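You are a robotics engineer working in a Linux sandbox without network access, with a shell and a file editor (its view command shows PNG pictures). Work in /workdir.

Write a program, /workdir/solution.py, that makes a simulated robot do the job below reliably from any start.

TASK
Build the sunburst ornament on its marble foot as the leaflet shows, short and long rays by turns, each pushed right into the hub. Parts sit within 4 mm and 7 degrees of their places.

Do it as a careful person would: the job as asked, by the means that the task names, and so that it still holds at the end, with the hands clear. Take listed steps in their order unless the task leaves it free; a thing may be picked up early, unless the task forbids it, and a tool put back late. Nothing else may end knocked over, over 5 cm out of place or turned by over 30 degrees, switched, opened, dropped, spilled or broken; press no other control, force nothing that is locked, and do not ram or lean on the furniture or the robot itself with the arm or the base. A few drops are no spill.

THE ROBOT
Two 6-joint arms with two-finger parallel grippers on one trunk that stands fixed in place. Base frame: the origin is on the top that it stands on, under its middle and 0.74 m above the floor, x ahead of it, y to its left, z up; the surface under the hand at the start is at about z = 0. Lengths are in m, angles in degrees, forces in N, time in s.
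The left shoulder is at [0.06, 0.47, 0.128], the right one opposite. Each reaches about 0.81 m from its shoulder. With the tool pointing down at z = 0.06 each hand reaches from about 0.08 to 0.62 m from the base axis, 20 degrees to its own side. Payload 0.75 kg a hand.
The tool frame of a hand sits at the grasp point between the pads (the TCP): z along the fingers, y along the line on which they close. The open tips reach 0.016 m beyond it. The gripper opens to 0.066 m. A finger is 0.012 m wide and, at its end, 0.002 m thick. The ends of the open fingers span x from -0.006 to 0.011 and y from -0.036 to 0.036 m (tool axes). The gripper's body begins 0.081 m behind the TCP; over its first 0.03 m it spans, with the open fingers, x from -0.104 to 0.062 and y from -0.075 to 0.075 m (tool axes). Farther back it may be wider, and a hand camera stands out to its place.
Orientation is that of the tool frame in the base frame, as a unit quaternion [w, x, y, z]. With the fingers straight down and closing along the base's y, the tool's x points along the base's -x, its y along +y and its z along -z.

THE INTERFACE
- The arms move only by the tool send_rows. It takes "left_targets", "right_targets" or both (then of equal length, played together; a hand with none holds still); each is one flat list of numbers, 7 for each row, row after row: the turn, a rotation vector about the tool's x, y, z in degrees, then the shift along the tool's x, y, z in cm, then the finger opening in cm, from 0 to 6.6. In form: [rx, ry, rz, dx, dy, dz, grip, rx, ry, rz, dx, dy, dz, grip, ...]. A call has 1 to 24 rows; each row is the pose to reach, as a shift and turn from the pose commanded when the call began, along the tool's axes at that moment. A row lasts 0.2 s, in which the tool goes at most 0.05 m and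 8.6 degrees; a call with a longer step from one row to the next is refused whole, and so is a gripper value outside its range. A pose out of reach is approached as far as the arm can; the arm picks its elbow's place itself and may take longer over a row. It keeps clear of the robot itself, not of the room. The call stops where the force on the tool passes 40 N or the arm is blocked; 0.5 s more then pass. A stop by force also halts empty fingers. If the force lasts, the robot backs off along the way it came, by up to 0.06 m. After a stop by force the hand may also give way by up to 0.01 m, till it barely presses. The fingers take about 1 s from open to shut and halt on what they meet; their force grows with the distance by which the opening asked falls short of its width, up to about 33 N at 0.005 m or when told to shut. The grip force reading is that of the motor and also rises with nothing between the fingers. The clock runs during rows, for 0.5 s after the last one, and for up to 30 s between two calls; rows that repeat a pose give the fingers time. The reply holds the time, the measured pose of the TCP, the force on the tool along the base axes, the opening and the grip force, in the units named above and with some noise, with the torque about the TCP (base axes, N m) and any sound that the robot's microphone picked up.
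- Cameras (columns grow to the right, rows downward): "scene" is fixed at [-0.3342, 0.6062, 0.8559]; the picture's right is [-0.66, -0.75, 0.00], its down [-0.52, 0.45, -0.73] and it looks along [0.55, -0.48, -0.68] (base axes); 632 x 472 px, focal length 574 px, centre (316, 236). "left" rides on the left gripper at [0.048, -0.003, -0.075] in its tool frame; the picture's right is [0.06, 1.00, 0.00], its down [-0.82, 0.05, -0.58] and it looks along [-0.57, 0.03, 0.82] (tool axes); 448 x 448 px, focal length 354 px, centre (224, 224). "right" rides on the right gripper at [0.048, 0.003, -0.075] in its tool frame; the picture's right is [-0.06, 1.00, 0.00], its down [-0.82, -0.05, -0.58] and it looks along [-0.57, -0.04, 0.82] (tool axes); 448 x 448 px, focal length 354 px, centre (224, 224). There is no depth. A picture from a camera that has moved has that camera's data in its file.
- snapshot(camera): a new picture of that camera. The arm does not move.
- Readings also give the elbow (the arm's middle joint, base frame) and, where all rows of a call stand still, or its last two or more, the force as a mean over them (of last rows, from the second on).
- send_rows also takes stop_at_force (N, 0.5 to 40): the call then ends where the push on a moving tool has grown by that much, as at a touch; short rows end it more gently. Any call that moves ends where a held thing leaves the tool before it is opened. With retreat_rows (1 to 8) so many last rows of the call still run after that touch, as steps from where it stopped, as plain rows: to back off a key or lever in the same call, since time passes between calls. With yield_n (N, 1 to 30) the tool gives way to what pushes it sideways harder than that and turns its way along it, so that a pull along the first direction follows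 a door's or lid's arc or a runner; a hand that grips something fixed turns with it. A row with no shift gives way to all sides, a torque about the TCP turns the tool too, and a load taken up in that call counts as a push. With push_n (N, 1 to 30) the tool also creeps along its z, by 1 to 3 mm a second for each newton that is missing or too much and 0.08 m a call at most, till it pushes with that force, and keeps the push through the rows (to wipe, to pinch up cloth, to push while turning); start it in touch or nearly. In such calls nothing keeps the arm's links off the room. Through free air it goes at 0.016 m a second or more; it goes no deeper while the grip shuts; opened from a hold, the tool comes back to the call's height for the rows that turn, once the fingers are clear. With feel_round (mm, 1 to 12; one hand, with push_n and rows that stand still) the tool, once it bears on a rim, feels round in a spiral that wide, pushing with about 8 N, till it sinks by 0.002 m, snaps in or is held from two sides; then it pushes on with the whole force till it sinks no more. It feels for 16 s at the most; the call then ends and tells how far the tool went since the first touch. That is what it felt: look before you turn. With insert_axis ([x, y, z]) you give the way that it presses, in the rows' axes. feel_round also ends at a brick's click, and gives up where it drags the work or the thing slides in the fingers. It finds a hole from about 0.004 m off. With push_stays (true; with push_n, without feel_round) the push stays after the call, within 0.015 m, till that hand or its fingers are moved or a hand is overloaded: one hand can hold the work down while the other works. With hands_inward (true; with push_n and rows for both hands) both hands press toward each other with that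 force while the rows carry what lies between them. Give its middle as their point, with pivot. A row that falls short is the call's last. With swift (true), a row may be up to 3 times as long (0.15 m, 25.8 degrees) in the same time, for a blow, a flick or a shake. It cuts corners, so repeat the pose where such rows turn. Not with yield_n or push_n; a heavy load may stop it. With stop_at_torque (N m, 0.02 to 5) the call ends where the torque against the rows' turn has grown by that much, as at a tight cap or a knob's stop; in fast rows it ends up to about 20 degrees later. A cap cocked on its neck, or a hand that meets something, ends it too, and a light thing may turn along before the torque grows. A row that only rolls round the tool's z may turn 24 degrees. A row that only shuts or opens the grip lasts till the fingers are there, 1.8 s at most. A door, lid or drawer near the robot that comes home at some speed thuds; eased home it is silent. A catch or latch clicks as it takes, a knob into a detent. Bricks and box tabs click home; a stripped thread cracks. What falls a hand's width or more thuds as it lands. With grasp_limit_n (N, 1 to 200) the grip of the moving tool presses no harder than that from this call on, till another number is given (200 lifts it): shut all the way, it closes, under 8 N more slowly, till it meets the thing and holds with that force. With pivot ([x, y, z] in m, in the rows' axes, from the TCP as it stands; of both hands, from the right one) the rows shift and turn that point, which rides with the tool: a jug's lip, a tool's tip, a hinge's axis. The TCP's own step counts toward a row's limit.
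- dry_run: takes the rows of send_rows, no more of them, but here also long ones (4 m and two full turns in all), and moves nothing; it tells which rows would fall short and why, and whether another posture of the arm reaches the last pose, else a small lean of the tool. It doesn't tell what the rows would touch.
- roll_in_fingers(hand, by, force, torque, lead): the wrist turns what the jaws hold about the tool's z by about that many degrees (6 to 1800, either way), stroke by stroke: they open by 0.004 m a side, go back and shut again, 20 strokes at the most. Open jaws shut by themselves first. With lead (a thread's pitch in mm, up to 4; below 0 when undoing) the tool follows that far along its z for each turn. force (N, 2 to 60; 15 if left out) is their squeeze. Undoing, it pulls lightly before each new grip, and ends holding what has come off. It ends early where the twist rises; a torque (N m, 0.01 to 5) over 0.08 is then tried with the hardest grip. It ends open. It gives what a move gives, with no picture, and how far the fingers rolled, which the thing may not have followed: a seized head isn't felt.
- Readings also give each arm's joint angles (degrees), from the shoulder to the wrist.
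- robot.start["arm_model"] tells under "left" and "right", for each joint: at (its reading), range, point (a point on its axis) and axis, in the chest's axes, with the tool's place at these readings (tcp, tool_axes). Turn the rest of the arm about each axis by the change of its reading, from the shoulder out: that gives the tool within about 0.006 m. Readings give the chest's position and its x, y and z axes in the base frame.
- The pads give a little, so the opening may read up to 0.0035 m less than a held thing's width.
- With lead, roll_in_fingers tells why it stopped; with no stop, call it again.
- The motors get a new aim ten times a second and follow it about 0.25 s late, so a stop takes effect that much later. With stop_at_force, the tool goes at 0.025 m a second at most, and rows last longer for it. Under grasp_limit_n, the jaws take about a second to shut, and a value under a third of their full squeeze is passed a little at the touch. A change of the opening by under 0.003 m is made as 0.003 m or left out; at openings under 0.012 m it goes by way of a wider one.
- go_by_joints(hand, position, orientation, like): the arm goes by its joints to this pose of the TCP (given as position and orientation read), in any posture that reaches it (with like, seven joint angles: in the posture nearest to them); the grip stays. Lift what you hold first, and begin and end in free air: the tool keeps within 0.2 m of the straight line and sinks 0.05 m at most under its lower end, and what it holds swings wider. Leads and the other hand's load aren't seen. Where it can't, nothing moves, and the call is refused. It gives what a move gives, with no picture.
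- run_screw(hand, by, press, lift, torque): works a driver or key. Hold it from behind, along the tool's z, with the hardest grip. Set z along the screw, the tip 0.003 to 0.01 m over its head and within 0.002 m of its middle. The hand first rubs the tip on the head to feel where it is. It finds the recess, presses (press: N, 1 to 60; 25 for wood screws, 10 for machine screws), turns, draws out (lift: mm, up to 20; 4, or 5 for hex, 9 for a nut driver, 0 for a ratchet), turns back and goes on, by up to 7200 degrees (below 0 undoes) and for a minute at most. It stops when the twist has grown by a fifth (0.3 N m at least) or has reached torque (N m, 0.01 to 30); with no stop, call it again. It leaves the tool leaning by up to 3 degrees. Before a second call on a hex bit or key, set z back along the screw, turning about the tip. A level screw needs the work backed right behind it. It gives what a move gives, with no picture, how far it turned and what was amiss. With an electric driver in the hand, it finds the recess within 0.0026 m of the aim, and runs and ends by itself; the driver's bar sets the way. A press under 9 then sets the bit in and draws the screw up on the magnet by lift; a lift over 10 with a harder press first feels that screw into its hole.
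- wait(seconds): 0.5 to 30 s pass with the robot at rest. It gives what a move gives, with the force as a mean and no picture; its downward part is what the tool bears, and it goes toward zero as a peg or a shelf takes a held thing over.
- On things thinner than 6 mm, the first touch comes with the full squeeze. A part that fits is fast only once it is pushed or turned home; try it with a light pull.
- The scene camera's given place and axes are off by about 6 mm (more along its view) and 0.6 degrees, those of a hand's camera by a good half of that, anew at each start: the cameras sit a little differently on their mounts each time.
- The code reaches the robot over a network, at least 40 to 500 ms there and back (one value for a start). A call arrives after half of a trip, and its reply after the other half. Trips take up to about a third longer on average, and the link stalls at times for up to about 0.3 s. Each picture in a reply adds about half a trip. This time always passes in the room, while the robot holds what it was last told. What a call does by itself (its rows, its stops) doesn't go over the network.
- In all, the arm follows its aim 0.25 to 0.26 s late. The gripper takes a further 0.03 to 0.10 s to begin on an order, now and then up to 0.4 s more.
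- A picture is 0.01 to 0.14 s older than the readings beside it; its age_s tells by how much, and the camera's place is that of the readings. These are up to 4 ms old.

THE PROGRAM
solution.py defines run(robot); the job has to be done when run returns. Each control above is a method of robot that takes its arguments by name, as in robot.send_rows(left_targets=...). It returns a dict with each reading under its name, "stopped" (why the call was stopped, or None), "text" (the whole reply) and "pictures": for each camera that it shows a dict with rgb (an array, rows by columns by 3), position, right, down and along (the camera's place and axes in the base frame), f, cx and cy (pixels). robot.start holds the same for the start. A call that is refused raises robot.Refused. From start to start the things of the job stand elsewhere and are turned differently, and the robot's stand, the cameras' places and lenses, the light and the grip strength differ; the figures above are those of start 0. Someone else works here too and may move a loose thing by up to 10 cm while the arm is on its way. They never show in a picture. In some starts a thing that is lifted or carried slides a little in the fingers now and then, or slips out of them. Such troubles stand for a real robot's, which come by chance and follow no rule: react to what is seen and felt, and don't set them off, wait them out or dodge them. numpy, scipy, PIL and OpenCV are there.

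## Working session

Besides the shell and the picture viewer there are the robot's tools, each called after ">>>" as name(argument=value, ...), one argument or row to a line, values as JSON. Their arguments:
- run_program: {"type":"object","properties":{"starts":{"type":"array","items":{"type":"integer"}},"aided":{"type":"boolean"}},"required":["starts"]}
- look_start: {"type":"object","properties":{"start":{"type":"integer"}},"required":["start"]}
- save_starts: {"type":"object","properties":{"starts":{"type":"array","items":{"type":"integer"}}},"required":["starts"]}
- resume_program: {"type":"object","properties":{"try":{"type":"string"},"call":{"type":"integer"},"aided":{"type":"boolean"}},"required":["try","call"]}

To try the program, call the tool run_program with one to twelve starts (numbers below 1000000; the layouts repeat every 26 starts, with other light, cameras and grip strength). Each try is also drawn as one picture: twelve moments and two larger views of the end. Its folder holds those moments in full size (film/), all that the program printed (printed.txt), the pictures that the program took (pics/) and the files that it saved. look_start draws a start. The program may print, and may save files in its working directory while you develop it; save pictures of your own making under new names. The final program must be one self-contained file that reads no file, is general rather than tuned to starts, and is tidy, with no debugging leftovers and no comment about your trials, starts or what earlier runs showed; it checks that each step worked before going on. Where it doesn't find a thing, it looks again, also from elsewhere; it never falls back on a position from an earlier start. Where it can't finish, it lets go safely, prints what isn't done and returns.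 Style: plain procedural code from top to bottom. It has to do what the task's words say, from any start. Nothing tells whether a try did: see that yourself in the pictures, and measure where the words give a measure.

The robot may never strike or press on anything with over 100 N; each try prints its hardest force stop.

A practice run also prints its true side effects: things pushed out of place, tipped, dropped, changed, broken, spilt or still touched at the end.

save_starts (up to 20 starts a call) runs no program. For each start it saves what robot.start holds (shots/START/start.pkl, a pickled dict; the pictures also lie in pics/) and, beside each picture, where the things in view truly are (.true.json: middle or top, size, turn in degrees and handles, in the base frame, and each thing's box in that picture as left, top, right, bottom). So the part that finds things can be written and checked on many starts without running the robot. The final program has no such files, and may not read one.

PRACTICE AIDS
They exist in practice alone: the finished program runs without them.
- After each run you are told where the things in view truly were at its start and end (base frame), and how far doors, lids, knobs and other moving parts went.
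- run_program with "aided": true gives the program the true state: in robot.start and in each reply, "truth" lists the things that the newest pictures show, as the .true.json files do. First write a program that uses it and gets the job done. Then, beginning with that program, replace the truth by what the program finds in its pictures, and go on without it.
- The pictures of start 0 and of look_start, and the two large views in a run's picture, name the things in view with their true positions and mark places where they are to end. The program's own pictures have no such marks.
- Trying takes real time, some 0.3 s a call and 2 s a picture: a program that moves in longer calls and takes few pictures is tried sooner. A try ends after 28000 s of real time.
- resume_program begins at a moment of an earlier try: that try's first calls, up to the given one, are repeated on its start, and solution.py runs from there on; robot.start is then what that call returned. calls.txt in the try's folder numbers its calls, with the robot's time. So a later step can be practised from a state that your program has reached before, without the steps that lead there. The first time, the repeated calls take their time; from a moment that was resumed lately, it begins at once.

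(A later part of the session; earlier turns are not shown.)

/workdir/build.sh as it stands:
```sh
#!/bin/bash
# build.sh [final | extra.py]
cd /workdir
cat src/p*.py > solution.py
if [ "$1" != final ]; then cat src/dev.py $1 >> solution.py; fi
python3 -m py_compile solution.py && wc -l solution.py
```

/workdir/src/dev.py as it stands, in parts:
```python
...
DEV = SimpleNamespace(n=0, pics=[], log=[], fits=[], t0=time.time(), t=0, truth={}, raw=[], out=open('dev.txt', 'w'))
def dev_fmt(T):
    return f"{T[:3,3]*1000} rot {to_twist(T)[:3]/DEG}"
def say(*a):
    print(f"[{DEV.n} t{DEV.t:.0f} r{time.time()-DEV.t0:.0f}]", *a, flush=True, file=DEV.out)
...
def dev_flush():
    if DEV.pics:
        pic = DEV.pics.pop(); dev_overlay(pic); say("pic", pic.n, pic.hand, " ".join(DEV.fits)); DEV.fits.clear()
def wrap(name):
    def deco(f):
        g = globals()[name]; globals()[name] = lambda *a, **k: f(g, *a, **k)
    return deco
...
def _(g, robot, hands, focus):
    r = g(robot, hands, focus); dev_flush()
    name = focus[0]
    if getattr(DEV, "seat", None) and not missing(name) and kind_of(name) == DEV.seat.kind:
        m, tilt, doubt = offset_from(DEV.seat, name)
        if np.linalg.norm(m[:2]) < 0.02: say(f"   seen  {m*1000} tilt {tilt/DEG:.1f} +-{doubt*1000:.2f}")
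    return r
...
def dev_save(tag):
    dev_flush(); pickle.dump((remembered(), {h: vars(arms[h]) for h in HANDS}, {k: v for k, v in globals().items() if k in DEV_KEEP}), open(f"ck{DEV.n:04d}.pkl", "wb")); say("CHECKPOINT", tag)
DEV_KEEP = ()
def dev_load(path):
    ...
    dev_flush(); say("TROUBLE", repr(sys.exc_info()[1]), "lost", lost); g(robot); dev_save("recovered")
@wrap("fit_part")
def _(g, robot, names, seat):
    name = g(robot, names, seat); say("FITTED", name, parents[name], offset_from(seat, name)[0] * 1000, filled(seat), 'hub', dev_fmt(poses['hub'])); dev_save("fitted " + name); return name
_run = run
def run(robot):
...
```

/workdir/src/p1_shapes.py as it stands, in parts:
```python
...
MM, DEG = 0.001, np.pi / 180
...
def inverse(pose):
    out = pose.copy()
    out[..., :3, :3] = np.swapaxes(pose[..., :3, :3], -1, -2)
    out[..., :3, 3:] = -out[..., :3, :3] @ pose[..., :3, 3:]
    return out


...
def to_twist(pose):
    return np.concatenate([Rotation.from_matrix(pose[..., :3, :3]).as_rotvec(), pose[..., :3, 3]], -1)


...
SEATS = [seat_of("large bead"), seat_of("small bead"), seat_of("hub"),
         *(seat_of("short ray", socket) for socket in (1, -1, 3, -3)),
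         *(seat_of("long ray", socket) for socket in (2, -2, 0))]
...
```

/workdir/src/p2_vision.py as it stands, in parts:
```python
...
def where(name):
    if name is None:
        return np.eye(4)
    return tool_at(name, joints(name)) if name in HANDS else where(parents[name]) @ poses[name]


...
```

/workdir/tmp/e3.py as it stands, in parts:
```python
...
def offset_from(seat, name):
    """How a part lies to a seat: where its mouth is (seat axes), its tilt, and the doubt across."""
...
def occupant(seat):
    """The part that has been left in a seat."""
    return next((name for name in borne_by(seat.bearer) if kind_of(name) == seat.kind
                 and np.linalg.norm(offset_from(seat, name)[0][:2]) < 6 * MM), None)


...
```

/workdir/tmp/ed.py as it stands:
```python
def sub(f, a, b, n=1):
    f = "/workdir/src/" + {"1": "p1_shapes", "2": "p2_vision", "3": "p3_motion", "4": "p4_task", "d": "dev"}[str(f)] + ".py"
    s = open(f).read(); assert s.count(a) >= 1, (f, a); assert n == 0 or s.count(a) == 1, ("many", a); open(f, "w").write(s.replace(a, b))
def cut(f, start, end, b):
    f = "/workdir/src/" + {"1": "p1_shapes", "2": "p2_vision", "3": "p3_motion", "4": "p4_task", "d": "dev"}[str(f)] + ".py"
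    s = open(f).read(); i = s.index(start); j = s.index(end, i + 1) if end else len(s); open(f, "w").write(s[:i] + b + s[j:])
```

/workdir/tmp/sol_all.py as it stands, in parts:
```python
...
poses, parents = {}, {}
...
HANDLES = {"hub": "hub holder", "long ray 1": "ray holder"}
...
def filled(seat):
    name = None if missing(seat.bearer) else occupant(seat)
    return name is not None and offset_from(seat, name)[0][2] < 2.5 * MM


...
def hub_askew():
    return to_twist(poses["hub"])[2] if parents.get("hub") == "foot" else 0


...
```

```bash
cd /workdir; cat src/p4_task.py
```

```text
# ---------------------------------------------------------------- looking over the bench

BENCH = np.array([[x, y, 0] for x in np.arange(-0.1, 0.51, 0.025) for y in np.arange(-0.55, 0.56, 0.025)])


def from_direction(way, weight):
    return lambda ways: weight * np.linalg.norm(ways - unit(np.array(way, float)), axis=1)


def look(robot, hands, focus):
    """Takes a picture with each of these hands, and tells which things any of them showed."""
    focus = [each for name in focus for each in bearers(name)]
    return {name for hand in hands for name in take_in(snapshot(robot, hand), focus)}


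def survey(robot):
    """Finds the things on the bench from above, and with that the errors of both arms."""
    for hand in HANDS:
        reset_aim(robot, hand)
        with suppress(Failed):
            follow(robot, hand, way_up(hand))
    views = [("left", (0.15, 0.22, 0), (0.1, 0.1, 1), 0.42), ("left", (0.14, 0.05, 0), (0.5, 0.5, 1), 0.4),
             ("left", (0.36, 0.3, 0.05), (-0.35, -0.35, 1), 0.55), ("left", (0.08, 0.18, 0), (0.7, 0, 1), 0.4),
             ("right", (0.15, -0.22, 0), (0.1, -0.1, 1), 0.42), ("right", (0.14, 0, 0), (0.5, -0.5, 1), 0.4),
             ("right", (0.2, -0.1, 0), (-0.1, -0.7, 1), 0.35)]
    pictures = []
    for hand, target, way, far in views:
        with suppress(Failed):
            park(robot, OTHER[hand])
            move_to_view(robot, hand, np.array([target], float), far, from_direction(way, 6), THINGS)
            pictures.append(snapshot(robot, hand))
            take_in(pictures[-1])
    # A second pass over the same pictures starts from good guesses and so fits more of them.
    stance = {hand: (arm.read, arm.opening) for hand, arm in arms.items()}
    doubt_arms()
    for name in found_things():
        doubt_afresh(name, spread(0.05, 3, 8, 0.1) if parents[name] is None else spread(1.5, 1.5, 0.6, 0.3))
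    for picture in pictures:
        for hand, arm in arms.items():
            arm.read, arm.opening = picture.stance[hand]
        take_in(picture)
    for hand, arm in arms.items():
        arm.read, arm.opening = stance[hand]


def search(robot, name):
    """Looks for a thing from one place after another, first near where it was last."""
    last = where(name)[:3, 3] * [1, 1, 0] if name in poses else (0.4 * X + 0.3 * Y if name == "leaflet" else 0.15 * X)
    hope = np.exp(-np.linalg.norm(BENCH - last, axis=1) / 0.1)
    near = np.linalg.norm(BENCH[:, None] - BENCH, axis=2) < 0.08
    for _ in range(14):
        spots = near[(near @ hope).argmax()]
        points = BENCH[spots & (hope > 0.3 * hope[spots].max())]
        hope[spots] *= 0.3
        way, far = ((-0.35, -0.35, 1), 0.55) if name == "leaflet" else (Z + 0.3 * rng.normal(size=3), 0.32)
        for hand in sorted(HANDS, key=lambda each: 0.3 * bool(load_of(each)) - SIDE[each] * points[:, 1].mean()):
            with suppress(Failed):
                park(robot, OTHER[hand])
                move_to_view(robot, hand, points, far, from_direction(way, 3))
                picture = snapshot(robot, hand)
                take_in(picture)
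                hope[tints_at(picture, unexplained(picture, name), BENCH) != UNSEEN] *= 0.25
                break
        if not missing(name):
            return
    raise Failed(f"the {kind_of(name)} is nowhere to be seen")


def find(robot, name):
    """Searches for a thing, or for what bears it, if that is missing."""
    if name not in poses and name in SLOTS:
        name = SLOTS[name].bearer
    for each in reversed(bearers(name)):
        if missing(each):
            search(robot, each)


def lose(name):
    hand_over(name, None)
    lost.add(name)


def confirm(robot, name):
    """Makes sure from nearby that a thing is where it is believed; else it, or what bears it, is lost."""
    root = bearers(name)[-1]
    for _ in range(3):
        if missing(name):
            break
        middle = carry(where(name), SOLIDS[kind_of(name)][0][1][None])
        for hand in sorted(HANDS, key=lambda each: bool(load_of(each)) - SIDE[each] * middle[0, 1]):
            with suppress(Failed):
                move_to_view(robot, hand, middle, 0.22, from_direction(Z + 0.6 * rng.normal(size=3), 2), [name])
                break
        seen = look(robot, [hand], [name])
        if name in seen:
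            return
    else:
        if parents[name] not in HANDS:
            lose(name if root in seen else root)
    raise Failed(f"the {kind_of(name)} is not where it was")


# ---------------------------------------------------------------- choosing grips

PASSING_COST = 3.5  # of passing a part to the other hand
AWKWARD = 9  # a grip that costs more is worth some trouble to avoid


def symmetries(kind, step=12):
    """The turns after which a part is as good as before."""
    spins = turn(2, np.arange(0, 360, 180 if kind == "hub" else step) * DEG)
    return np.concatenate([spins, spins @ turn(0, np.pi)]) if kind in BEADS else spins


def grips_from(kind, rows):
    """Tool poses in a part's axes, each with all its symmetries, and their costs.

    A row gives x and z of the pads on the part, how far out on the fingers that is, roll, lean and cost.
    """
    x, z, out, roll, lean, costs = np.array(rows, float).T
    tools = (shift(np.outer(x, X) * MM + np.outer(z, Z) * MM) @ turn(0, roll * DEG) @ turn(1, lean * DEG + np.pi)
             @ shift(-PAD_X * X - np.outer(out, Z) * MM))
    return SimpleNamespace(tools=(symmetries(kind) @ tools[:, None]).reshape(-1, 4, 4),
                           costs=np.repeat(costs, len(symmetries(kind))), opening=width_of(kind) + 0.016)


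def grips_on(kind):
    """The grips for carrying a part; the deep ones hold best."""
    if kind in BEADS:
        return grips_from(kind, [(0, 0, out, roll, lean, cost + (lean / 80) ** 2 + abs(roll) / 10)
                                 for out, cost in ((4, 0), (9, 0.7), (12.5, 2.5))
                                 for lean in range(-90, 91, 6) for roll in (-12, 0, 12)])
    if kind == "hub":
        spots = (0, 10), (0, 22), (0, 30), (-14, 26), (14, 26), (-25, 15), (25, 15)
        return grips_from(kind, [(x, z, 9, 0, lean, (lean / 110) ** 2 + (z - 10) / 12 + abs(x) / 14)
                                 for x, z in spots for lean in range(-90, 91, 5)])
    top = RAY_LENGTH[kind] / MM
    rows = [(0, top - below, out, 0, lean, cost + min(((lean + 15) / 55) ** 2, 1.5))
            for below, out, cost in ((16, 2, 0), (14, 8, 0.8), (10, 8, 2), (15, 12.5, 2.5))
            for lean in range(-120, 121, 10)]
    rows += [(0, z, 6, 0, side * lean, 1.5) for z in ((37,) if top < 100 else (50, 68))
             for lean in range(70 if z < 40 else 60, 121, 10) for side in (-1, 1)]
    return grips_from(kind, rows)


def backed_off(tools, distances):
    return slide(tools, -tools[..., :3, 2], distances)


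def fitting_strokes(hand, name, seat, tools):
    """Strokes that fit a part held at these tool poses (part axes) and leave it, and their costs."""
    tools, axis = place_of(seat) @ tools, place_of(seat)[:3, 2]
    strokes = postures(hand, np.concatenate([slide(tools, axis, [seat.depth + 0.02, seat.depth / 2, -0.003]),
                                             backed_off(tools, [0.035])], 1))
    return strokes, stroke_costs(hand, strokes, obstacles(hand, [name], False), width_of(seat.kind) + 0.012)


def grips_for(hand, name, seat):
    """The grips on a part, with what it costs to fit it so or else to pass it on."""
    grips, count = grips_on(seat.kind), len(symmetries(seat.kind))
    fitting = fitting_strokes(hand, name, seat, grips.tools)[1].reshape(-1, count).min(1)
    grips.costs += np.repeat(np.minimum(fitting, PASSING_COST + 3 * (fitting.min() < np.inf)), count)
    return grips


def way_out(name):
    """The shift that frees a part from what bears it."""
    if parents[name] in (None, *HANDS):
        return 0.015 * Z * (parents[name] is None)
    return 0.028 * where(name)[:3, 2]


def plan_grip(hand, name, grips, way):
    """Strokes that take a part with each grip and then shift it this way, and their costs."""
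    there = where(name) @ grips.tools
    strokes = postures(hand, np.concatenate([backed_off(there, [0.04, 0.018, 0]), slide(there, way, [1])], 1))
    bodies = obstacles(hand, [], parents[name] == OTHER[hand])
    costs = stroke_costs(hand, strokes, bodies, grips.opening, grips.costs, 2.5)
    return SimpleNamespace(hand=hand, name=name, grips=grips, strokes=strokes, costs=costs, best=costs.min())


def best_plan(names, grips):
    """The easiest way to take one of these parts, given each hand's grips."""
    return min((plan_grip(hand, name, grips[hand], way_out(name)) for name in names for hand in HANDS),
               key=lambda plan: plan.best)


# ---------------------------------------------------------------- taking parts

def gripping(hand):
    return arms[hand].grip == 0 and arms[hand].opening > 1.5 * MM


def check_grip(hand):
    if not gripping(hand):
        raise Failed(f"the {kind_of(load_of(hand))} has slipped out")


def let_go(robot, hand):
    set_grip(robot, hand, arms[hand].opening + 0.014)
    move_straight(robot, hand, -0.04 * where(hand)[:3, 2])


def close_on(robot, hand, name, grips, way):
    """Brings the open fingers round a part, watching it, and shuts them."""
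    plan = plan_grip(hand, name, grips, way)
    for _ in range(4):
        nearness = np.nan_to_num(0.2 * travel(plan.strokes[:, 0], joints(hand)))
        k = go(robot, hand, plan.strokes, plan.costs + nearness, grips.opening)
        before = where(name)
        seen = name in look(robot, [hand], [name])
        if not seen:
            confirm(robot, name)
        plan, change = plan_grip(hand, name, grips, way), to_twist(inverse(before) @ where(name))
        if seen and np.isfinite(plan.costs[k]) and np.linalg.norm(change * np.repeat([0.04, 1], 3)) < 0.008:
            break
    else:
        raise Failed(f"the {kind_of(name)} can't be approached")
    for _ in range(2):
        tool = where(name) @ grips.tools[k]
        creep_up(robot, hand, tool, tool[:3, 2], PAD, 1.3 * MM)
        fallen.discard(name)
        look(robot, [hand], [name])
        if missing(name) or np.linalg.norm((where(name) @ grips.tools[k] - tool)[:3, 3]) < 1.5 * MM:
            break
    set_grip(robot, hand, 0)
    if missing(name) or not gripping(hand) or arms[hand].opening > grips.opening - 0.013:
        set_grip(robot, hand, grips.opening)
        move_straight(robot, hand, -0.04 * where(hand)[:3, 2])
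        confirm(robot, name)
        raise Failed(f"the fingers missed the {kind_of(name)}")


def take_over(hand, name):
    hand_over(name, hand)
    doubt_more(name, spread(1.5, 1.5, 1, 0.3))
    unsettle(name)


def pick(robot, hand, name, grips):
    """Takes a part out of its holder or off the bench."""
    close_on(robot, hand, name, grips, way_out(name))
    way, bearer = way_out(name), parents[name]
    take_over(hand, name)
    if bearer:
        unsettle(bearer, 0.3)
    move_straight(robot, hand, way + 0.005 * unit(way), 0.2)
    check_grip(hand)
    look(robot, [hand], [name])
    # A part that has slid down between the fingers may still be in its slot.
    for slot in berths(name):
        offset = offset_from(slot, name)[0]
        if np.linalg.norm(offset[:2]) < 0.01 and offset[2] < slot.depth + 0.008:
            move_straight(robot, hand, (slot.depth + 0.012 - offset[2]) * unit(way), 0.2)


def hold_out(robot, giver, name, grips):
    """Brings a held part to where the other hand can take it, and rules out grips that meet these fingers."""
    taker, tools = OTHER[giver], poses[name] @ grips.tools
    bodies = hand_bodies(np.eye(4), arms[giver].opening) + hand_bodies(shift(-0.02 * Z), arms[giver].opening + 0.014)
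    balls = np.vstack([hand_balls(grips.opening), hand_balls(arms[giver].opening)])
    grips.costs += gap_costs(gaps(carry(tools, balls[:, :3]), balls[:, 3], bodies) - 2 * MM)
    count = 60000
    choice = rng.choice(np.argsort(grips.costs)[:60], count)
    parts = shift(rng.uniform([0.18, -0.15, 0.12], [0.34, 0.15, 0.3], (count, 3)))
    parts[:, :3, :3] = Rotation.from_quat(rng.normal(size=(count, 4))).as_matrix()
    giving = postures(giver, backed_off(parts @ inverse(poses[name]), [0, 0.04]))
    taking = postures(taker, backed_off(parts @ inverse(poses[name]) @ tools[choice], [0.04, 0]))
    room = np.minimum(slack(giver, giving), slack(taker, taking)).min(1)
    costs = grips.costs[choice] + 0.4 * travel(giving[:, 0], joints(giver)) + 0.4 * travel(taking[:, 0], HOME[taker])
    costs = np.where(room > 10 * DEG, costs + 5 * parts[:, 2, 3], np.inf)
    costs[np.argsort(costs)[60:]] = np.inf
    around = {hand: obstacles(hand, [name], False) for hand in HANDS}
    for k in np.flatnonzero(np.isfinite(costs)):
        gap = min(clearance(giver, giving[k], around[giver], grips.opening, name).min(),
                  clearance(taker, taking[k], around[taker], grips.opening).min(),
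                  clearance(taker, taking[k], arm_bodies(giver, giving[k, 0])[:len(LINKS)], grips.opening).min())
        costs[k] += gap_costs(gap - 0.012)
    go(robot, giver, giving, costs)


def pass_on(robot, giver, name, seat):
    """Passes a part to the other hand in mid-air."""
    taker = OTHER[giver]
    grips = grips_for(taker, name, seat)
    hold_out(robot, giver, name, grips)
    check_grip(giver)
    unsettle(name, 0.3)
    look(robot, [giver], [name])
    close_on(robot, taker, name, grips, 0 * Z)
    take_over(taker, name)
    let_go(robot, giver)
    check_grip(taker)
    look(robot, [giver, taker], [name])


def put_down(robot, hand, name):
    """Lays a held part on a free spot of the bench."""
    count, balls = 20000, BALLS[kind_of(name)]
    parts = shift(rng.uniform([0.15, -0.35, 0], [0.4, 0.35, 0], (count, 3)))
    parts[:, :3, :3] = Rotation.from_quat(rng.normal(size=(count, 4))).as_matrix()
    parts[:, 2, 3] = 2 * MM - (carry(parts, balls[:, :3])[..., 2] - balls[:, 3]).min(1)
    tools, centres = parts @ inverse(poses[name]), carry(parts, balls[:, :3])
    strokes = postures(hand, np.concatenate([slide(tools, Z, [0.03, 0]), backed_off(tools, [0.04])], 1))
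    around = obstacles(hand, [], False)
    costs = 100 * centres[..., 2].mean(1) + 100 * (FAR - gaps(centres, balls[:, 3], around[1:]))
    costs += 8 * (1 - np.abs(parts[:, 2, 2])) * (name in BEADS)
    k = go(robot, hand, strokes, stroke_costs(hand, strokes, around, arms[hand].opening + 0.014, costs, 1))
    follow(robot, hand, strokes[k, 1:2], 0.3)
    lose(name)
    fallen.add(name)
    let_go(robot, hand)


# ---------------------------------------------------------------- making room
# A holder is dragged by a part that stands in it. The hub is keyed to its holder, so fingers that shut
# on it askew turn both; the ray holder trails behind its middle ray.

HANDLES = {"hub": "hub holder", "long ray 1": "ray holder"}
LEFT_ASIDE = 0.035  # a holder that ends farther than this from where it stood is put back


def plan_drag(handle, offset, skew=0.0):
    """The easiest way to drag a holder by this offset; it ends turned by half the skew."""
    holder, plans = HANDLES[handle], []
    stages = np.array([shift(share * offset) @ where(holder) @ turn(2, skew * (1 - share / 2)) for share in (0.3, 0.65, 1)])
    others = [holder, *borne_by(holder)]
    room = gaps(carry(stages, BALLS[holder][:, :3]), BALLS[holder][:, 3], obstacles("left", others, False))
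    for hand in HANDS:
        grips = grips_on("hub") if handle == "hub" else grips_from(
            "long ray", [(0, z, 6, 0, lean, (z - 33) / 8) for z in (33, 39, 45) for lean in range(-100, 101, 10) if abs(lean) > 45])
        tools = stages @ poses[handle] @ grips.tools[:, None]
        strokes = postures(hand, np.concatenate([tools, backed_off(tools[:, -1], [0.04])], 1))
        grips.costs += np.inf if room.min() < 0 else stroke_costs(hand, strokes, obstacles(hand, others, False), grips.opening)
        if skew:
            grips.tools, grips.opening = turn(2, skew) @ grips.tools, WIDE_OPEN
        plans.append(plan_grip(hand, handle, grips, 0 * Z))
    plan = min(plans, key=lambda each: each.best)
    plan.offset, plan.skew, plan.end = offset, skew, stages[-1]
    return plan


def plan_room(names, grips):
    """The shortest drag after which all these parts are easy to take, and what taking them then costs."""
    options = []
    for handle, holder in HANDLES.items():
        if parents.get(handle) != holder or missing(holder) or np.linalg.norm((where(holder) - where(names[0]))[:2, 3]) > 0.25:
            continue
        turns, skews = (range(0, 360, 30), (0, -16, 16, -24, 24, -32, 32)) if handle == "hub" else ((0, -20, 20), (0,))
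        for far in (0.03,) if handle in names else np.arange(0.03, 0.2, 0.03):
            options += [(far / 0.03 + abs(skew) / 6 + 0.001 * abs(angle), handle,
                         far * (where(holder) @ turn(2, angle * DEG))[:3, 1] * [1, 1, 0], skew * DEG)
                        for angle in turns for skew in skews]
    best, least, tried = None, np.inf, 0
    for effort, handle, offset, skew in sorted(options, key=lambda option: option[0])[:120]:
        if 0.5 * effort > least - 2 or tried == 40:
            break
        plan, holder = plan_drag(handle, offset, skew), HANDLES[handle]
        if plan.best < 2 * AWKWARD:
            before, poses[holder], tried = poses[holder], plan.end, tried + 1
            plan.after = max(best_plan([name], grips).best for name in names)
            poses[holder] = before
            if plan.after + 0.5 * (effort + plan.best) < least:
                best, least = plan, plan.after + 0.5 * (effort + plan.best)
    return best


def drag(robot, plan):
    """Drags a holder over the bench as planned, and looks where it has got to."""
    hand, holder = plan.hand, HANDLES[plan.name]
    close_on(robot, hand, plan.name, plan.grips, 0 * Z)
    start = poses[holder]
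    origins.setdefault(holder, start[:3, 3])
    poses[holder] = start @ turn(2, plan.skew)
    hand_over(holder, hand)
    shares = np.linspace(0, 1, 3 + int(np.linalg.norm(plan.offset) / 0.01))
    stages = shift(np.outer(shares, plan.offset)) @ start @ turn(2, plan.skew * (1 - shares / 2))
    follow(robot, hand, postures(hand, shift(3 * MM * Z) @ stages @ inverse(poses[holder])), 0.2)
    note(holder, None, stages[-1], spread(0.02, 5, 4, 0.05))
    unsettle(plan.name)
    let_go(robot, hand)
    confirm(robot, holder)


def put_back(robot, handle):
    """Drags a holder back to where it stood."""
    holder = HANDLES[handle]
    for _ in range(2):
        offset = (origins.get(holder, poses[holder][:3, 3]) - poses[holder][:3, 3]) * [1, 1, 0]
        if np.linalg.norm(offset) < LEFT_ASIDE:
            return
        plans = (plan_drag(handle, offset - short * unit(offset)) for short in (0.005, 0.015, 0.025))
        plan = min(plans, key=lambda each: each.best - 100 * np.linalg.norm(each.offset))
        if np.isfinite(plan.best):
            drag(robot, plan)


def fetch(robot, names, seat):
    """Picks up the one of these parts that is easiest to take and fit; a holder's handle comes last."""
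    names = [name for name in names if parents[name] != HANDLES.get(name, "")] or names
    if parents[names[0]] == HANDLES.get(names[0], ""):
        put_back(robot, names[0])
    grips = {hand: grips_for(hand, names[0], seat) for hand in HANDS}
    plan = best_plan(names, grips)
    for _ in range(2):
        room = plan_room(names, grips) if plan.best > AWKWARD else None
        if room is None or room.after > plan.best - 3:
            break
        drag(robot, room)
        plan = best_plan(names, grips)
    if np.isinf(plan.best):
        raise Failed(f"no {seat.kind} is in reach")
    pick(robot, plan.hand, plan.name, plan.grips)
    return plan.name


# ---------------------------------------------------------------- fitting parts

def filled(seat):
    name = None if missing(seat.bearer) else occupant(seat)
    return name is not None and offset_from(seat, name)[0][2] < 2.5 * MM


def carrying_strokes(hand, name, seat):
    """For each symmetry of a held part, the stroke that fits it, and its cost."""
    turns = symmetries(seat.kind, 6)
    return turns, *fitting_strokes(hand, name, seat, turns @ inverse(poses[name]))


def watch(robot, hand, name, seat, stroke, eyes):
    """Puts the free hand's camera where it sees the seat across the lines of sight from the eyes so far."""
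    place = place_of(seat)
    points = carry(place, mouth_of(seat.kind) + np.outer(seat.depth + np.array([0.002, 0.012, 0.025]), Z))
    ways = unit(np.array(eyes) - points[0])
    keep_off = [body for q in stroke[1:] for body in arm_bodies(hand, q)]

    def liking(views):
        return 3 * ((views @ ways.T) ** 2).sum(1) + 4 * (views @ place[:3, 2] - 0.4) ** 2

    with suppress(Failed):
        move_to_view(robot, OTHER[hand], points, 0.16, liking, [name], keep_off)
    eyes.append(where(OTHER[hand] + " camera")[:3, 3])


def line_up(robot, hand, name, seat, stroke, eyes):
    """Brings the held part to just before its seat, as both cameras see it."""
    mouth, misses = mouth_of(seat.kind), 0
    for count in range(9):
        seen = look(robot, [hand, OTHER[hand]], [name, seat.bearer])
        check_grip(hand)
        if missing(seat.bearer):
            break
        offset, tilt, doubt = offset_from(seat, name)
        aside = np.linalg.norm(offset[:2])
        if not {name, seat.bearer} <= seen or doubt > (0.5 + 0.15 * misses) * MM:
            misses += 1
            if misses > 3:
                break
            watch(robot, hand, name, seat, stroke, eyes)
        elif aside < (0.8 + 0.1 * count) * MM and offset[2] < seat.depth + 5 * MM and tilt < 2 * DEG:
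            return
        else:
            tool = place_of(seat) @ shift((seat.depth + 3 * MM) * Z) @ inverse(poses[name])
            creep_up(robot, hand, tool, -place_of(seat)[:3, 2], carry(poses[name], mouth[None])[0], 0.65 * MM)
    if seat.bearer not in seen:
        confirm(robot, seat.bearer)
    if name not in seen:
        put_down(robot, hand, name)
    raise Failed(f"the {seat.kind} can't be lined up")


def advance(robot, hand, name, seat, stop, stir=0.0):
    """Slides the held part along its seat's axis to this height, stirs there, and tells how far it stays short."""
    start = stop if stir else offset_from(seat, name)[0][2]
    offsets = np.outer(np.linspace(start, stop, 2 + int(abs(start - stop) / 0.004))[1:], Z)
    if stir:
        shares = np.linspace(0, 1, 21)
        offsets = offsets + stir * np.sin(np.pi * shares[:, None]) * turn(2, 5 * np.pi * shares)[:, :3, 0]
    follow(robot, hand, postures(hand, place_of(seat) @ shift(offsets) @ inverse(poses[name])))
    return offset_from(seat, name)[0][2] - stop


def hub_askew():
    return to_twist(poses["hub"])[2] if parents.get("hub") == "foot" else 0


def square_hub(robot, hand, name):
    """Turns the hub square with the foot, within its play on the post, by a ray that sticks out of its side."""
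    for _ in range(3):
        if abs(hub_askew()) < 1.2 * DEG:
            return
        back = where("foot") @ turn(2, -np.clip(hub_askew(), -3 * DEG, 3 * DEG)) @ inverse(where("foot"))
        follow(robot, hand, postures(hand, back @ tool_at(hand, arms[hand].goal + arms[hand].error))[None], 0.2)
        unsettle("hub")
        look(robot, [OTHER[hand]], [name, "hub"])


def push_home(robot, hand, name, seat):
    """Slides an engaged part on in short stages, so that a jam meets little force, and lets it go."""
    for count in range(3):
        height = offset_from(seat, name)[0][2]
        for stop in np.linspace(height, -(2 + count) * MM, 2 + int(max(height, 0) / 0.011))[1:]:
            if advance(robot, hand, name, seat, stop) > 4.5 * MM or count:
                if advance(robot, hand, name, seat, stop, 1.5 * MM) > 4.5 * MM:
                    break
        unsettle(name, 0.3)
        unsettle(seat.bearer, 0.7 if seat.bearer == "hub" else 0.1)
        look(robot, [OTHER[hand]], [name, seat.bearer])
        if offset_from(seat, name)[0][2] < 1.5 * MM:
            break
    if abs(seat.socket) > 1:
        square_hub(robot, hand, name)
    hand_over(name, seat.bearer)
    unsettle(name, 1.5)
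    unsettle(seat.bearer, 1.0 if seat.bearer == "hub" else 0.2)
    let_go(robot, hand)
    if name not in look(robot, [hand, OTHER[hand]], [name]):
        confirm(robot, name)


def insert(robot, hand, name, seat):
    """Carries a held part to its seat and into it."""
    turns, strokes, costs = carrying_strokes(hand, name, seat)
    k = go(robot, hand, strokes, costs + np.nan_to_num(0.3 * travel(strokes[:, 0], joints(hand))))
    check_grip(hand)
    reframe(name, inverse(turns[k]))
    unsettle(name, 0.3)
    eyes = [where(hand + " camera")[:3, 3]]
    for _ in range(3):
        watch(robot, hand, name, seat, strokes[k], eyes)
        line_up(robot, hand, name, seat, strokes[k], eyes)
        entry = seat.depth - 6 * MM
        if advance(robot, hand, name, seat, entry) < 2.5 * MM or advance(robot, hand, name, seat, entry, 2.2 * MM) < 2.8 * MM:
            look(robot, [OTHER[hand]], [name, seat.bearer])
            if engaged(seat, name):
                return push_home(robot, hand, name, seat)
        advance(robot, hand, name, seat, seat.depth + 10 * MM)
        unsettle(name, 0.6)
        unsettle(seat.bearer, 0.5)
    raise Failed(f"the {seat.kind} doesn't go in")


def push_again(robot, name, seat):
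    """Takes hold of a part that is in its seat, and pushes it home."""
    grips = grips_on(seat.kind)
    way = -(offset_from(seat, name)[0][2] + 3 * MM) * place_of(seat)[:3, 2]
    plan = min((plan_grip(hand, name, grips, way) for hand in HANDS if not load_of(hand)), key=lambda each: each.best)
    close_on(robot, plan.hand, name, grips, way)
    take_over(plan.hand, name)
    watch(robot, plan.hand, name, seat, np.tile(joints(plan.hand), (2, 1)), [where(plan.hand + " camera")[:3, 3]])
    look(robot, [plan.hand, OTHER[plan.hand]], [name, seat.bearer])
    push_home(robot, plan.hand, name, seat)


# ---------------------------------------------------------------- the job

def fill(robot, seat):
    """Gets a part of the right kind into a seat."""
    find(robot, seat.bearer)
    names = [name for name in THINGS if kind_of(name) == seat.kind and parents.get(name) != seat.bearer]
    for name in names:
        with suppress(Failed):
            find(robot, name)
    if occupant(seat):
        return filled(seat) or push_again(robot, occupant(seat), seat)
    names = [name for name in names if not missing(name) and parents[name] != seat.bearer]
    if not names:
        raise Failed(f"no {seat.kind} is to be found")
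    name = next((each for each in names if parents[each] in HANDS), None) or fetch(robot, names, seat)
    for _ in range(2):
        if carrying_strokes(parents[name], name, seat)[2].min() < AWKWARD:
            break
        pass_on(robot, parents[name], name, seat)
    insert(robot, parents[name], name, seat)


def recover(robot):
    """After a mishap: notes what has left the fingers, and lets go of what is borne by something else."""
    for hand in HANDS:
        name = load_of(hand)
        if name and (not gripping(hand) or name in BLOCKS or any(engaged(seat, name) for seat in berths(name))):
            lose(name)
            fallen.update([name] if name in BEADS else [])
        if arms[hand].grip == 0 and not load_of(hand):
            with suppress(Failed):
                let_go(robot, hand)


def attempt(robot, step, *arguments):
    """Does a step, and tidies up if it fails."""
    try:
        step(robot, *arguments)
    except Failed as trouble:
        print(trouble)
        recover(robot)


def empty_hands(robot):
    for hand in HANDS:
        if load_of(hand):
            attempt(robot, put_down, hand, load_of(hand))


def build(robot):
    """Fills the seats in the leaflet's order."""
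    for seat in SEATS:
        for _ in range(5):
            if not filled(seat):
                attempt(robot, fill, seat)
        empty_hands(robot)
        if not filled(seat) and seat.bearer == "foot":
            return


def inspect(robot):
    """Looks at every fitted part once more."""
    for name in found_things():
        if "foot" in bearers(name)[1:]:
            unsettle(name, 0.7)
    unchecked = {name for name in found_things() if "foot" in bearers(name)}
    for hand in HANDS:
        park(robot, OTHER[hand])
        front = where("foot")[:3, 1] * np.sign(where("foot")[0, 1]) + 0.3 * Z + 0.4 * SIDE[hand] * Y
        move_to_view(robot, hand, carry(where("foot"), 0.13 * Z[None]), 0.27, from_direction(front, 4), THINGS)
        unchecked -= look(robot, [hand], unchecked)
    for name in unchecked:
        confirm(robot, name)
    if abs(hub_askew()) > 2.5 * DEG and filled(SEATS[-2]):
        push_again(robot, occupant(SEATS[-2]), SEATS[-2])


def run(robot):
    begin(robot)
    survey(robot)
    for name in STANDING:
        attempt(robot, find, name)
    for _ in range(2):
        build(robot)
        if not missing("foot"):
            attempt(robot, inspect)
        if all(filled(seat) for seat in SEATS):
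            break
    empty_hands(robot)
    for handle, holder in HANDLES.items():
        if parents.get(handle) == holder and not missing(holder):
            attempt(robot, put_back, handle)
    for hand in HANDS:
        attempt(robot, park, hand)
    undone = [seat.kind + f" in socket {seat.socket}" * (seat.bearer == "hub") for seat in SEATS if not filled(seat)]
    print("Not fitted: " + ", ".join(undone) if undone else "The ornament is built.")
```

```bash
cd /workdir/tmp; ls; cat ed.py lg.sh load.py feas.py final.py
```

```text
V12.pkl
X0.pkl
a.txt
a1.py
a2.py
b.txt
cal1.py
cal2.py
cal3.py
cal4.py
col.py
e1.py
e2.py
e3.py
e4.py
e5.py
e6.py
e7.py
ed.py
feas.py
final.py
geo.py
ims.pkl
kin.py
lay.png
lg.sh
lib0.py
lib1.py
load.py
m.png
mont.py
ov.py
ov0.png
ov1.png
ov2.png
plot.py
prof
sc.py
sc2.py
slides.py
sol_all.py
src_v1
t.py
t10.py
t11.py
t12.py
t13.py
t14.py
t2.py
t20.py
t21.py
t22.py
t23.py
t24.py
t25.py
t26.py
t27.py
t3.py
t4.py
t5.py
t6.py
t7.py
t8.py
t9.py
top.py
truth.py
vis0.py
x1.py
x2.py
x_push.py
def sub(f, a, b, n=1):
    f = "/workdir/src/" + {"1": "p1_shapes", "2": "p2_vision", "3": "p3_motion", "4": "p4_task", "d": "dev"}[str(f)] + ".py"
    s = open(f).read(); assert s.count(a) >= 1, (f, a); assert n == 0 or s.count(a) == 1, ("many", a); open(f, "w").write(s.replace(a, b))
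def cut(f, start, end, b):
    f = "/workdir/src/" + {"1": "p1_shapes", "2": "p2_vision", "3": "p3_motion", "4": "p4_task", "d": "dev"}[str(f)] + ".py"
    s = open(f).read(); i = s.index(start); j = s.index(end, i + 1) if end else len(s); open(f, "w").write(s[:i] + b + s[j:])
#!/bin/bash
# lg.sh run from to [pattern]: compact log
awk -v a=$2 -v b=$3 '{n=substr($1,2)+0} n>=a && n<=b' /workdir/runs/$1/dev.txt | grep -v "stops so far: ., the hardest at .. N'\]$" | grep -E "${4:-.}" | sed -E 's/ t[0-9]+ r[0-9]+\]/]/; s/ off \[.*\] w/ w/; s/\(entry [0-9]+\) //; s/(leaflet|hubH|rH|largebead|smallbead):[0-9.\/]+ ?//g' | tr -s ' ' | cut -c1-${W:-190}
import sys,glob,types,pickle,time,os
sys.path.insert(0,'/workdir/tmp')
src=''.join(open(f).read() for f in sorted(glob.glob('/workdir/src/p*.py')))
open('/workdir/tmp/sol_all.py','w').write(src)
from sol_all import *
import sol_all as M
from mont import mont
RAYS=[n for n in SLOTS if n!='hub']
np.set_printoptions(precision=3,suppress=True,linewidth=170)
def campose(d):
    T=shift(d['position']); u,_,v=np.linalg.svd(np.stack([d['right'],d['down'],d['along']],1)); T[:3,:3]=u@v; return T
def overlay(pic,rgb,names,scale=2,ok={}):
    im=cv2.resize(np.ascontiguousarray(rgb),None,fx=scale,fy=scale,interpolation=cv2.INTER_CUBIC)
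    cam=where(pic.hand+' camera')
    for n in names:
        if n not in poses: continue
        T=inverse(cam)@where(n); rows,_=showing(pic,kind_of(n),T,cam,hiding(pic.hand,[n]))
        col=(0,200,255) if ok.get(n) is None else (0,255,0) if ok[n] else (255,0,0)
        for u,v in pixels(pic,carry(T,rows[:,:3])):
            x,y=int(round((u+0.5)*scale-1)),int(round((v+0.5)*scale-1)); im[y:y+2,x:x+2]=col
    return im
import json
from PIL import Image
def ck(path):
    m,a,g=pickle.load(open(path,'rb'))
    for h in HANDS: vars(arms[h]).update(a[h])
    recall((*m,set())[:5]); vars(M).update(g)
def loadpic(run,n):
    f=[f for f in glob.glob(f'{run}/pics/{n:03d}_*.json') if 'true' not in f][0]; d=json.load(open(f)); h=f.split('_')[-1][:-5]
    d['rgb']=np.array(Image.open(f[:-5]+'.png').convert('RGB')); return h,d
def replay(run,n):
    raw=pickle.load(open(run+'/raw.pkl','rb')); fs=[f for f in sorted(glob.glob(run+'/pics/*.png'),key=lambda f:int(os.path.basename(f).split('_')[0])) if '/000_' not in f and 'scene' not in f]
    fs=fs[len(fs)-len(raw):]
    k=[r[0] for r in raw].index(n); _,h,m,a=raw[k]
    for g in HANDS: vars(arms[g]).update(a[g])
    recall((*m,set())[:5]); d=json.load(open(fs[k][:-4]+'.json')); d=dict(d); d['rgb']=np.array(Image.open(fs[k]).convert('RGB'))
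    d.setdefault('cx',224); d.setdefault('cy',224)
    p=picture_from(h,d); p.rgb=d['rgb']; return p
from truth import *
def seq(s,jit=None,verbose=True):
    setup(s); origins.clear(); out=[]; t0=time.time()
    if jit: jit()
    for seat in SEATS:
        names=[n for n in THINGS if kind_of(n)==seat.kind and parents[n]!=seat.bearer]
        names=[n for n in names if parents[n]!=HANDLES.get(n,"")] or names; tag=''
        if parents[names[0]]==HANDLES.get(names[0],""):
            holder=HANDLES[names[0]]; offset=(origins.get(holder,poses[holder][:3,3])-poses[holder][:3,3])*[1,1,0]
            if np.linalg.norm(offset)>LEFT_ASIDE:
                p=min((plan_drag(names[0],offset-sh*unit(offset)) for sh in (0.005,0.015,0.025)),key=lambda e:e.best-100*np.linalg.norm(e.offset))
                tag+=f"<back {np.linalg.norm(p.offset)*1000:.0f} {p.hand[0]}{p.best:.1f}>"; poses[holder]=p.end
        grips={h:grips_for(h,names[0],seat) for h in HANDS}; plan=best_plan(names,grips)
        if plan.best>AWKWARD:
            t=time.time(); room=plan_room(names,grips)
            if room is not None and room.after<plan.best-3:
                holder=HANDLES[room.name]; origins.setdefault(holder,poses[holder][:3,3]); poses[holder]=room.end
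                tag+=f"<{plan.best:.0f} drag {holder[0]} {(room.offset[:2]*1000).round()} sk{room.skew/DEG:.0f} {room.hand[0]}{room.best:.1f} {time.time()-t:.0f}s>"; plan=best_plan(names,grips)
            else: tag+=f"<no room {time.time()-t:.0f}s>"
        ps=''
        if np.isfinite(plan.best):
            note(plan.name,plan.hand,inverse(plan.grips.tools[plan.costs.argmin()]),0)
            own=carrying_strokes(plan.hand,plan.name,seat)[2].min(); ps='P' if own>AWKWARD else f'/{own:.0f}' if own>4 else ''
        out.append(f"{tag}{plan.hand[0]}{plan.best:.1f}{ps}")
        note(plan.name,seat.bearer,seat.pose,0)
    print(s,*out,f"{time.time()-t0:.0f}s",flush=True)
if __name__=='__main__':
    for s in map(int,sys.argv[1:]): seq(s)
from load import *
import re
def final(run):
    L=open(run+'/dev.txt').read().split('\n')[-22:]; P={}; par={}
    for l in L:
        m=re.search(r'\]\s+(.+?) on (.+?) \[(.*?)\] rot \[(.*?)\]',l)
        if m: P[m[1]]=from_twist(np.r_[np.array(m[4].split(),float)*DEG,np.array(m[3].split(),float)*MM]); par[m[1]]=m[2]
    return P,par
for run in sys.argv[1:]:
    P,par=final(run)
    if par.get('hub')!='foot': continue
    H=P['hub']; H0=SEATS[2].pose; out=[]
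    if H[0,0]<0: continue
    for n in RAYS:
        if par[n]!='hub': continue
        c=Z*RAY_LENGTH[kind_of(n)]/2; s=min(SEATS[3:],key=lambda s:np.linalg.norm(s.pose[:3,3]-P[n][:3,3]))
        dh=carry(P[n],c[None])[0]-carry(s.pose,c[None])[0]; df=carry(H@P[n],c[None])[0]-carry(H0@s.pose,c[None])[0]
        out.append((s.socket,f"{s.socket}:{np.linalg.norm(dh)*1000:.1f}/{np.linalg.norm(df)*1000:.1f}/{np.degrees(np.arccos((H@P[n])[:3,2]@s.pose[:3,2])):.0f}d"))
    d=to_twist(inverse(H0)@H)
    print(run.split('/')[-1][4:].ljust(8),'hub',(d[3:]*1000).round(1),(d[:3]/DEG).round(1),*[o[1] for o in sorted(out)])
```

```bash
cd /workdir/tmp; python3 - <<'E'
from ed import *
cut('d','@wrap("fit_part")','_run = run','''@wrap("fill")
def _(g, robot, seat):
    g(robot, seat); name = occupant(seat)
    say("FITTED", name, seat.socket, name and offset_from(seat, name)[0] * 1000, filled(seat), 'hub', 'hub' in poses and dev_fmt(poses['hub'])); dev_save(f"fitted {name}")
@wrap("drag")
def _(g, robot, plan):
    DEV.seat = None; h = HANDLES[plan.name]; a = where(h); say("DRAG", h, plan.hand, plan.offset * 1000, "skew", round(plan.skew / DEG), f"cost {plan.best:.1f}")
    g(robot, plan); say("  dragged", (where(h) - a)[:3, 3] * 1000, "turn", to_twist(inverse(a) @ where(h))[2] / DEG, plan.name, dev_fmt(poses[plan.name])); dev_save("dragged")
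@wrap("plan_room")
def _(g, names, grips):
    t = time.time(); r = g(names, grips); say("ROOM", names, r and (r.offset * 1000, r.after), f"{time.time() - t:.0f}s"); return r
@wrap("put_down")
def _(g, robot, hand, name):
    DEV.seat = None; say("PUTDOWN", name, hand); return g(robot, hand, name)
@wrap("square_hub")
def _(g, robot, hand, name):
    a = hub_askew(); g(robot, hand, name); say(f"SQUARE {a/DEG:.1f} -> {hub_askew()/DEG:.1f}")
@wrap("push_again")
def _(g, robot, name, seat):
    DEV.seat = seat; say("AGAIN", name); return g(robot, name, seat)
@wrap("inspect")
def _(g, robot):
    DEV.seat = None; say("INSPECT"); g(robot); say("  inspected", [filled(s) for s in SEATS], dev_fmt(poses["hub"]))
''')
sub('d','DEV_KEEP = ()','DEV_KEEP = ("fallen", "origins")')
sub('d','''    r = g(robot, hands, focus); dev_flush()
    name = focus[0]''','''    r = g(robot, hands, focus); dev_flush()
    name = list(focus)[0] if focus else "foot"''')
E
cd ..; ./build.sh; ls runs | tail -5
```

```text
2151 solution.py
019_start6
019_start7
019_start9
020_start12
021_start12
```

>>> run_program(
  starts=[0,2,3,7],
)

```text
start 0: the program ran to its end; ended at 1191 s after 611 calls; force stops 0; side effects: none; picture: runs/022_start0/film.png
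truly, at the start (base frame, m): large bead middle [0.284, -0.04, 0.016], turned -83.0 degrees; small bead middle [-0.032, 0.208, 0.011], turned -84.0 degrees; round hub middle [0.067, 0.238, 0.064], turned -122.0 degrees; short ray middle [0.181, -0.237, 0.049], turned -61.0 degrees; long ray middle [0.237, -0.234, 0.066], turned -61.0 degrees; short ray middle [0.202, -0.276, 0.049], turned -61.0 degrees; long ray middle [0.256, -0.271, 0.066], turned -61.0 degrees; short ray middle [0.223, -0.315, 0.049], turned -61.0 degrees; long ray middle [0.281, -0.309, 0.066], turned -61.0 degrees; short ray middle [0.244, -0.353, 0.049], turned -61.0 degrees; leaflet middle [0.409, 0.375, 0.133], turned -92.0 degrees; ray holder middle [0.235, -0.283, 0.014], turned -61.0 degrees; marble foot middle [0.14, 0.0, 0.053], turned -90.0 degrees; hub holder middle [0.067, 0.238, 0.019], turned -122.0 degrees
truly, at the end (base frame, m): large bead middle [0.137, -0.01, 0.048], turned -57.0 degrees; small bead middle [0.137, -0.011, 0.075], turned -62.0 degrees; round hub middle [0.136, -0.011, 0.126], turned -88.0 degrees; short ray middle [0.136, 0.046, 0.143], turned -166.0 degrees; long ray middle [0.133, 0.048, 0.176], turned -143.0 degrees; short ray middle [0.137, -0.069, 0.141], turned 42.0 degrees; long ray middle [0.135, -0.01, 0.203], turned 148.0 degrees; short ray middle [0.135, 0.014, 0.18], turned 3.0 degrees; long ray middle [0.138, -0.071, 0.175], turned -134.0 degrees; short ray middle [0.138, -0.038, 0.179], turned -46.0 degrees; leaflet middle [0.409, 0.375, 0.133], turned -92.0 degrees; ray holder middle [0.235, -0.283, 0.014], turned -61.0 degrees; hub holder middle [0.073, 0.241, 0.019], turned -122.0 degrees
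the large bead can't be lined up
the large bead doesn't go in
the long ray can't be lined up
The ornament is built.

start 2: the program ran to its end; ended at 1172 s after 505 calls; force stops 0; side effects: none; picture: runs/022_start2/film.png
truly, at the start (base frame, m): large bead middle [0.294, 0.095, 0.016], turned -23.0 degrees; small bead middle [0.176, 0.337, 0.011], turned -27.0 degrees; round hub middle [0.075, 0.283, 0.064], turned -75.0 degrees; short ray middle [0.057, -0.098, 0.049], turned -87.0 degrees; long ray middle [0.109, -0.12, 0.066], turned -87.0 degrees; short ray middle [0.059, -0.142, 0.049], turned -87.0 degrees; long ray middle [0.11, -0.161, 0.066], turned -87.0 degrees; short ray middle [0.061, -0.186, 0.049], turned -87.0 degrees; long ray middle [0.116, -0.206, 0.066], turned -87.0 degrees; short ray middle [0.063, -0.23, 0.049], turned -87.0 degrees; marble foot middle [0.14, 0.1, 0.053], turned -90.0 degrees; ray holder middle [0.086, -0.163, 0.014], turned -87.0 degrees; hub holder middle [0.075, 0.283, 0.019], turned -75.0 degrees; leaflet middle [0.36, 0.493, 0.133], turned -79.0 degrees
truly, at the end (base frame, m): large bead middle [0.14, 0.1, 0.048], turned -32.0 degrees; small bead middle [0.139, 0.1, 0.075], turned 40.0 degrees; round hub middle [0.14, 0.1, 0.126], turned 90.0 degrees; short ray middle [0.142, 0.125, 0.18], turned -73.0 degrees; long ray middle [0.141, 0.158, 0.176], turned 125.0 degrees; short ray middle [0.14, 0.157, 0.143], turned 177.0 degrees; long ray middle [0.143, 0.096, 0.203], turned -104.0 degrees; short ray middle [0.14, 0.042, 0.141], turned -3.0 degrees; long ray middle [0.141, 0.039, 0.174], turned 172.0 degrees; short ray middle [0.141, 0.073, 0.179], turned -73.0 degrees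; leaflet middle [0.36, 0.493, 0.133], turned -79.0 degrees; hub holder middle [0.102, 0.289, 0.019], turned -64.0 degrees
the small bead is not where it was
The ornament is built.

start 3: the program ran to its end; ended at 1121 s after 582 calls; force stops 0; side effects: none; picture: runs/022_start3/film.png
truly, at the start (base frame, m): large bead middle [0.181, 0.095, 0.016], turned -105.0 degrees; small bead middle [0.055, 0.144, 0.011], turned 156.0 degrees; round hub middle [0.173, 0.21, 0.064], turned -106.0 degrees; short ray middle [0.135, -0.179, 0.049], turned -110.0 degrees; long ray middle [0.174, -0.219, 0.066], turned -110.0 degrees; short ray middle [0.12, -0.221, 0.049], turned -110.0 degrees; long ray middle [0.159, -0.258, 0.066], turned -110.0 degrees; short ray middle [0.105, -0.262, 0.049], turned -110.0 degrees; long ray middle [0.148, -0.302, 0.066], turned -110.0 degrees; short ray middle [0.09, -0.304, 0.049], turned -110.0 degrees; leaflet middle [0.397, 0.284, 0.133], turned -81.0 degrees; ray holder middle [0.137, -0.25, 0.014], turned -110.0 degrees
truly, at the end (base frame, m): large bead middle [0.14, -0.051, 0.048], turned -74.0 degrees; small bead middle [0.14, -0.049, 0.075], turned -122.0 degrees; round hub middle [0.14, -0.05, 0.126], turned -90.0 degrees; short ray middle [0.14, -0.022, 0.179], turned -167.0 degrees; long ray middle [0.141, -0.108, 0.176], turned -113.0 degrees; short ray middle [0.139, 0.008, 0.141], turned 139.0 degrees; long ray middle [0.14, -0.047, 0.203], turned -120.0 degrees; short ray middle [0.333, -0.242, 0.005], turned 11.0 degrees; long ray middle [0.139, 0.011, 0.174], turned -154.0 degrees; short ray middle [0.14, -0.074, 0.18], turned -123.0 degrees; leaflet middle [0.397, 0.284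, 0.133], turned -81.0 degrees; ray holder middle [0.137, -0.25, 0.014], turned -110.0 degrees; hub holder middle [0.173, 0.21, 0.019], turned -106.0 degrees
the small bead can't be lined up
the hub can't be lined up
the right arm doesn't reach that far
the short ray can't be lined up
the short ray can't be lined up
no short ray is in reach
no short ray is in reach
no short ray is in reach
no short ray is in reach
no short ray is in reach
no short ray is in reach
no short ray is in reach
no short ray is in reach
no short ray is in reach
no short ray is in reach
Not fitted: short ray in socket -3

start 7: the program ran to its end; ended at 1311 s after 639 calls; force stops 0; side effects: none; picture: runs/022_start7/film.png
truly, at the start (base frame, m): small bead middle [0.147, 0.276, 0.011], turned -40.0 degrees; round hub middle [0.163, 0.071, 0.064], turned -80.0 degrees; long ray middle [0.216, -0.252, 0.066], turned -62.0 degrees; short ray middle [0.18, -0.293, 0.049], turned -62.0 degrees; long ray middle [0.234, -0.29, 0.066], turned -62.0 degrees; short ray middle [0.201, -0.332, 0.049], turned -62.0 degrees; long ray middle [0.259, -0.327, 0.066], turned -62.0 degrees; short ray middle [0.221, -0.371, 0.049], turned -62.0 degrees; leaflet middle [0.444, 0.234, 0.133], turned -80.0 degrees; ray holder middle [0.213, -0.301, 0.014], turned -62.0 degrees
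truly, at the end (base frame, m): large bead middle [0.14, -0.101, 0.048], turned -93.0 degrees; small bead middle [0.14, -0.1, 0.075], turned 4.0 degrees; round hub middle [0.14, -0.101, 0.126], turned -90.0 degrees; short ray middle [0.134, -0.215, 0.005], turned -35.0 degrees; long ray middle [0.14, -0.042, 0.176], turned -170.0 degrees; short ray middle [0.141, -0.158, 0.141], turned 5.0 degrees; long ray middle [0.141, -0.104, 0.203], turned -91.0 degrees; short ray middle [0.14, -0.075, 0.18], turned -14.0 degrees; long ray middle [0.141, -0.161, 0.174], turned -139.0 degrees; short ray middle [0.142, -0.128, 0.179], turned -42.0 degrees; ray holder middle [0.222, -0.298, 0.014], turned -57.0 degrees; leaflet middle [0.444, 0.234, 0.133], turned -80.0 degrees
the small bead can't be lined up
the small bead can't be lined up
the small bead can't be lined up
the small bead can't be lined up
the small bead can't be lined up
the short ray is not where it was
the right arm finds no way there
the right arm finds no way there
the right arm finds no way there
the right arm finds no way there
the right arm finds no way there
Not fitted: short ray in socket -3
```

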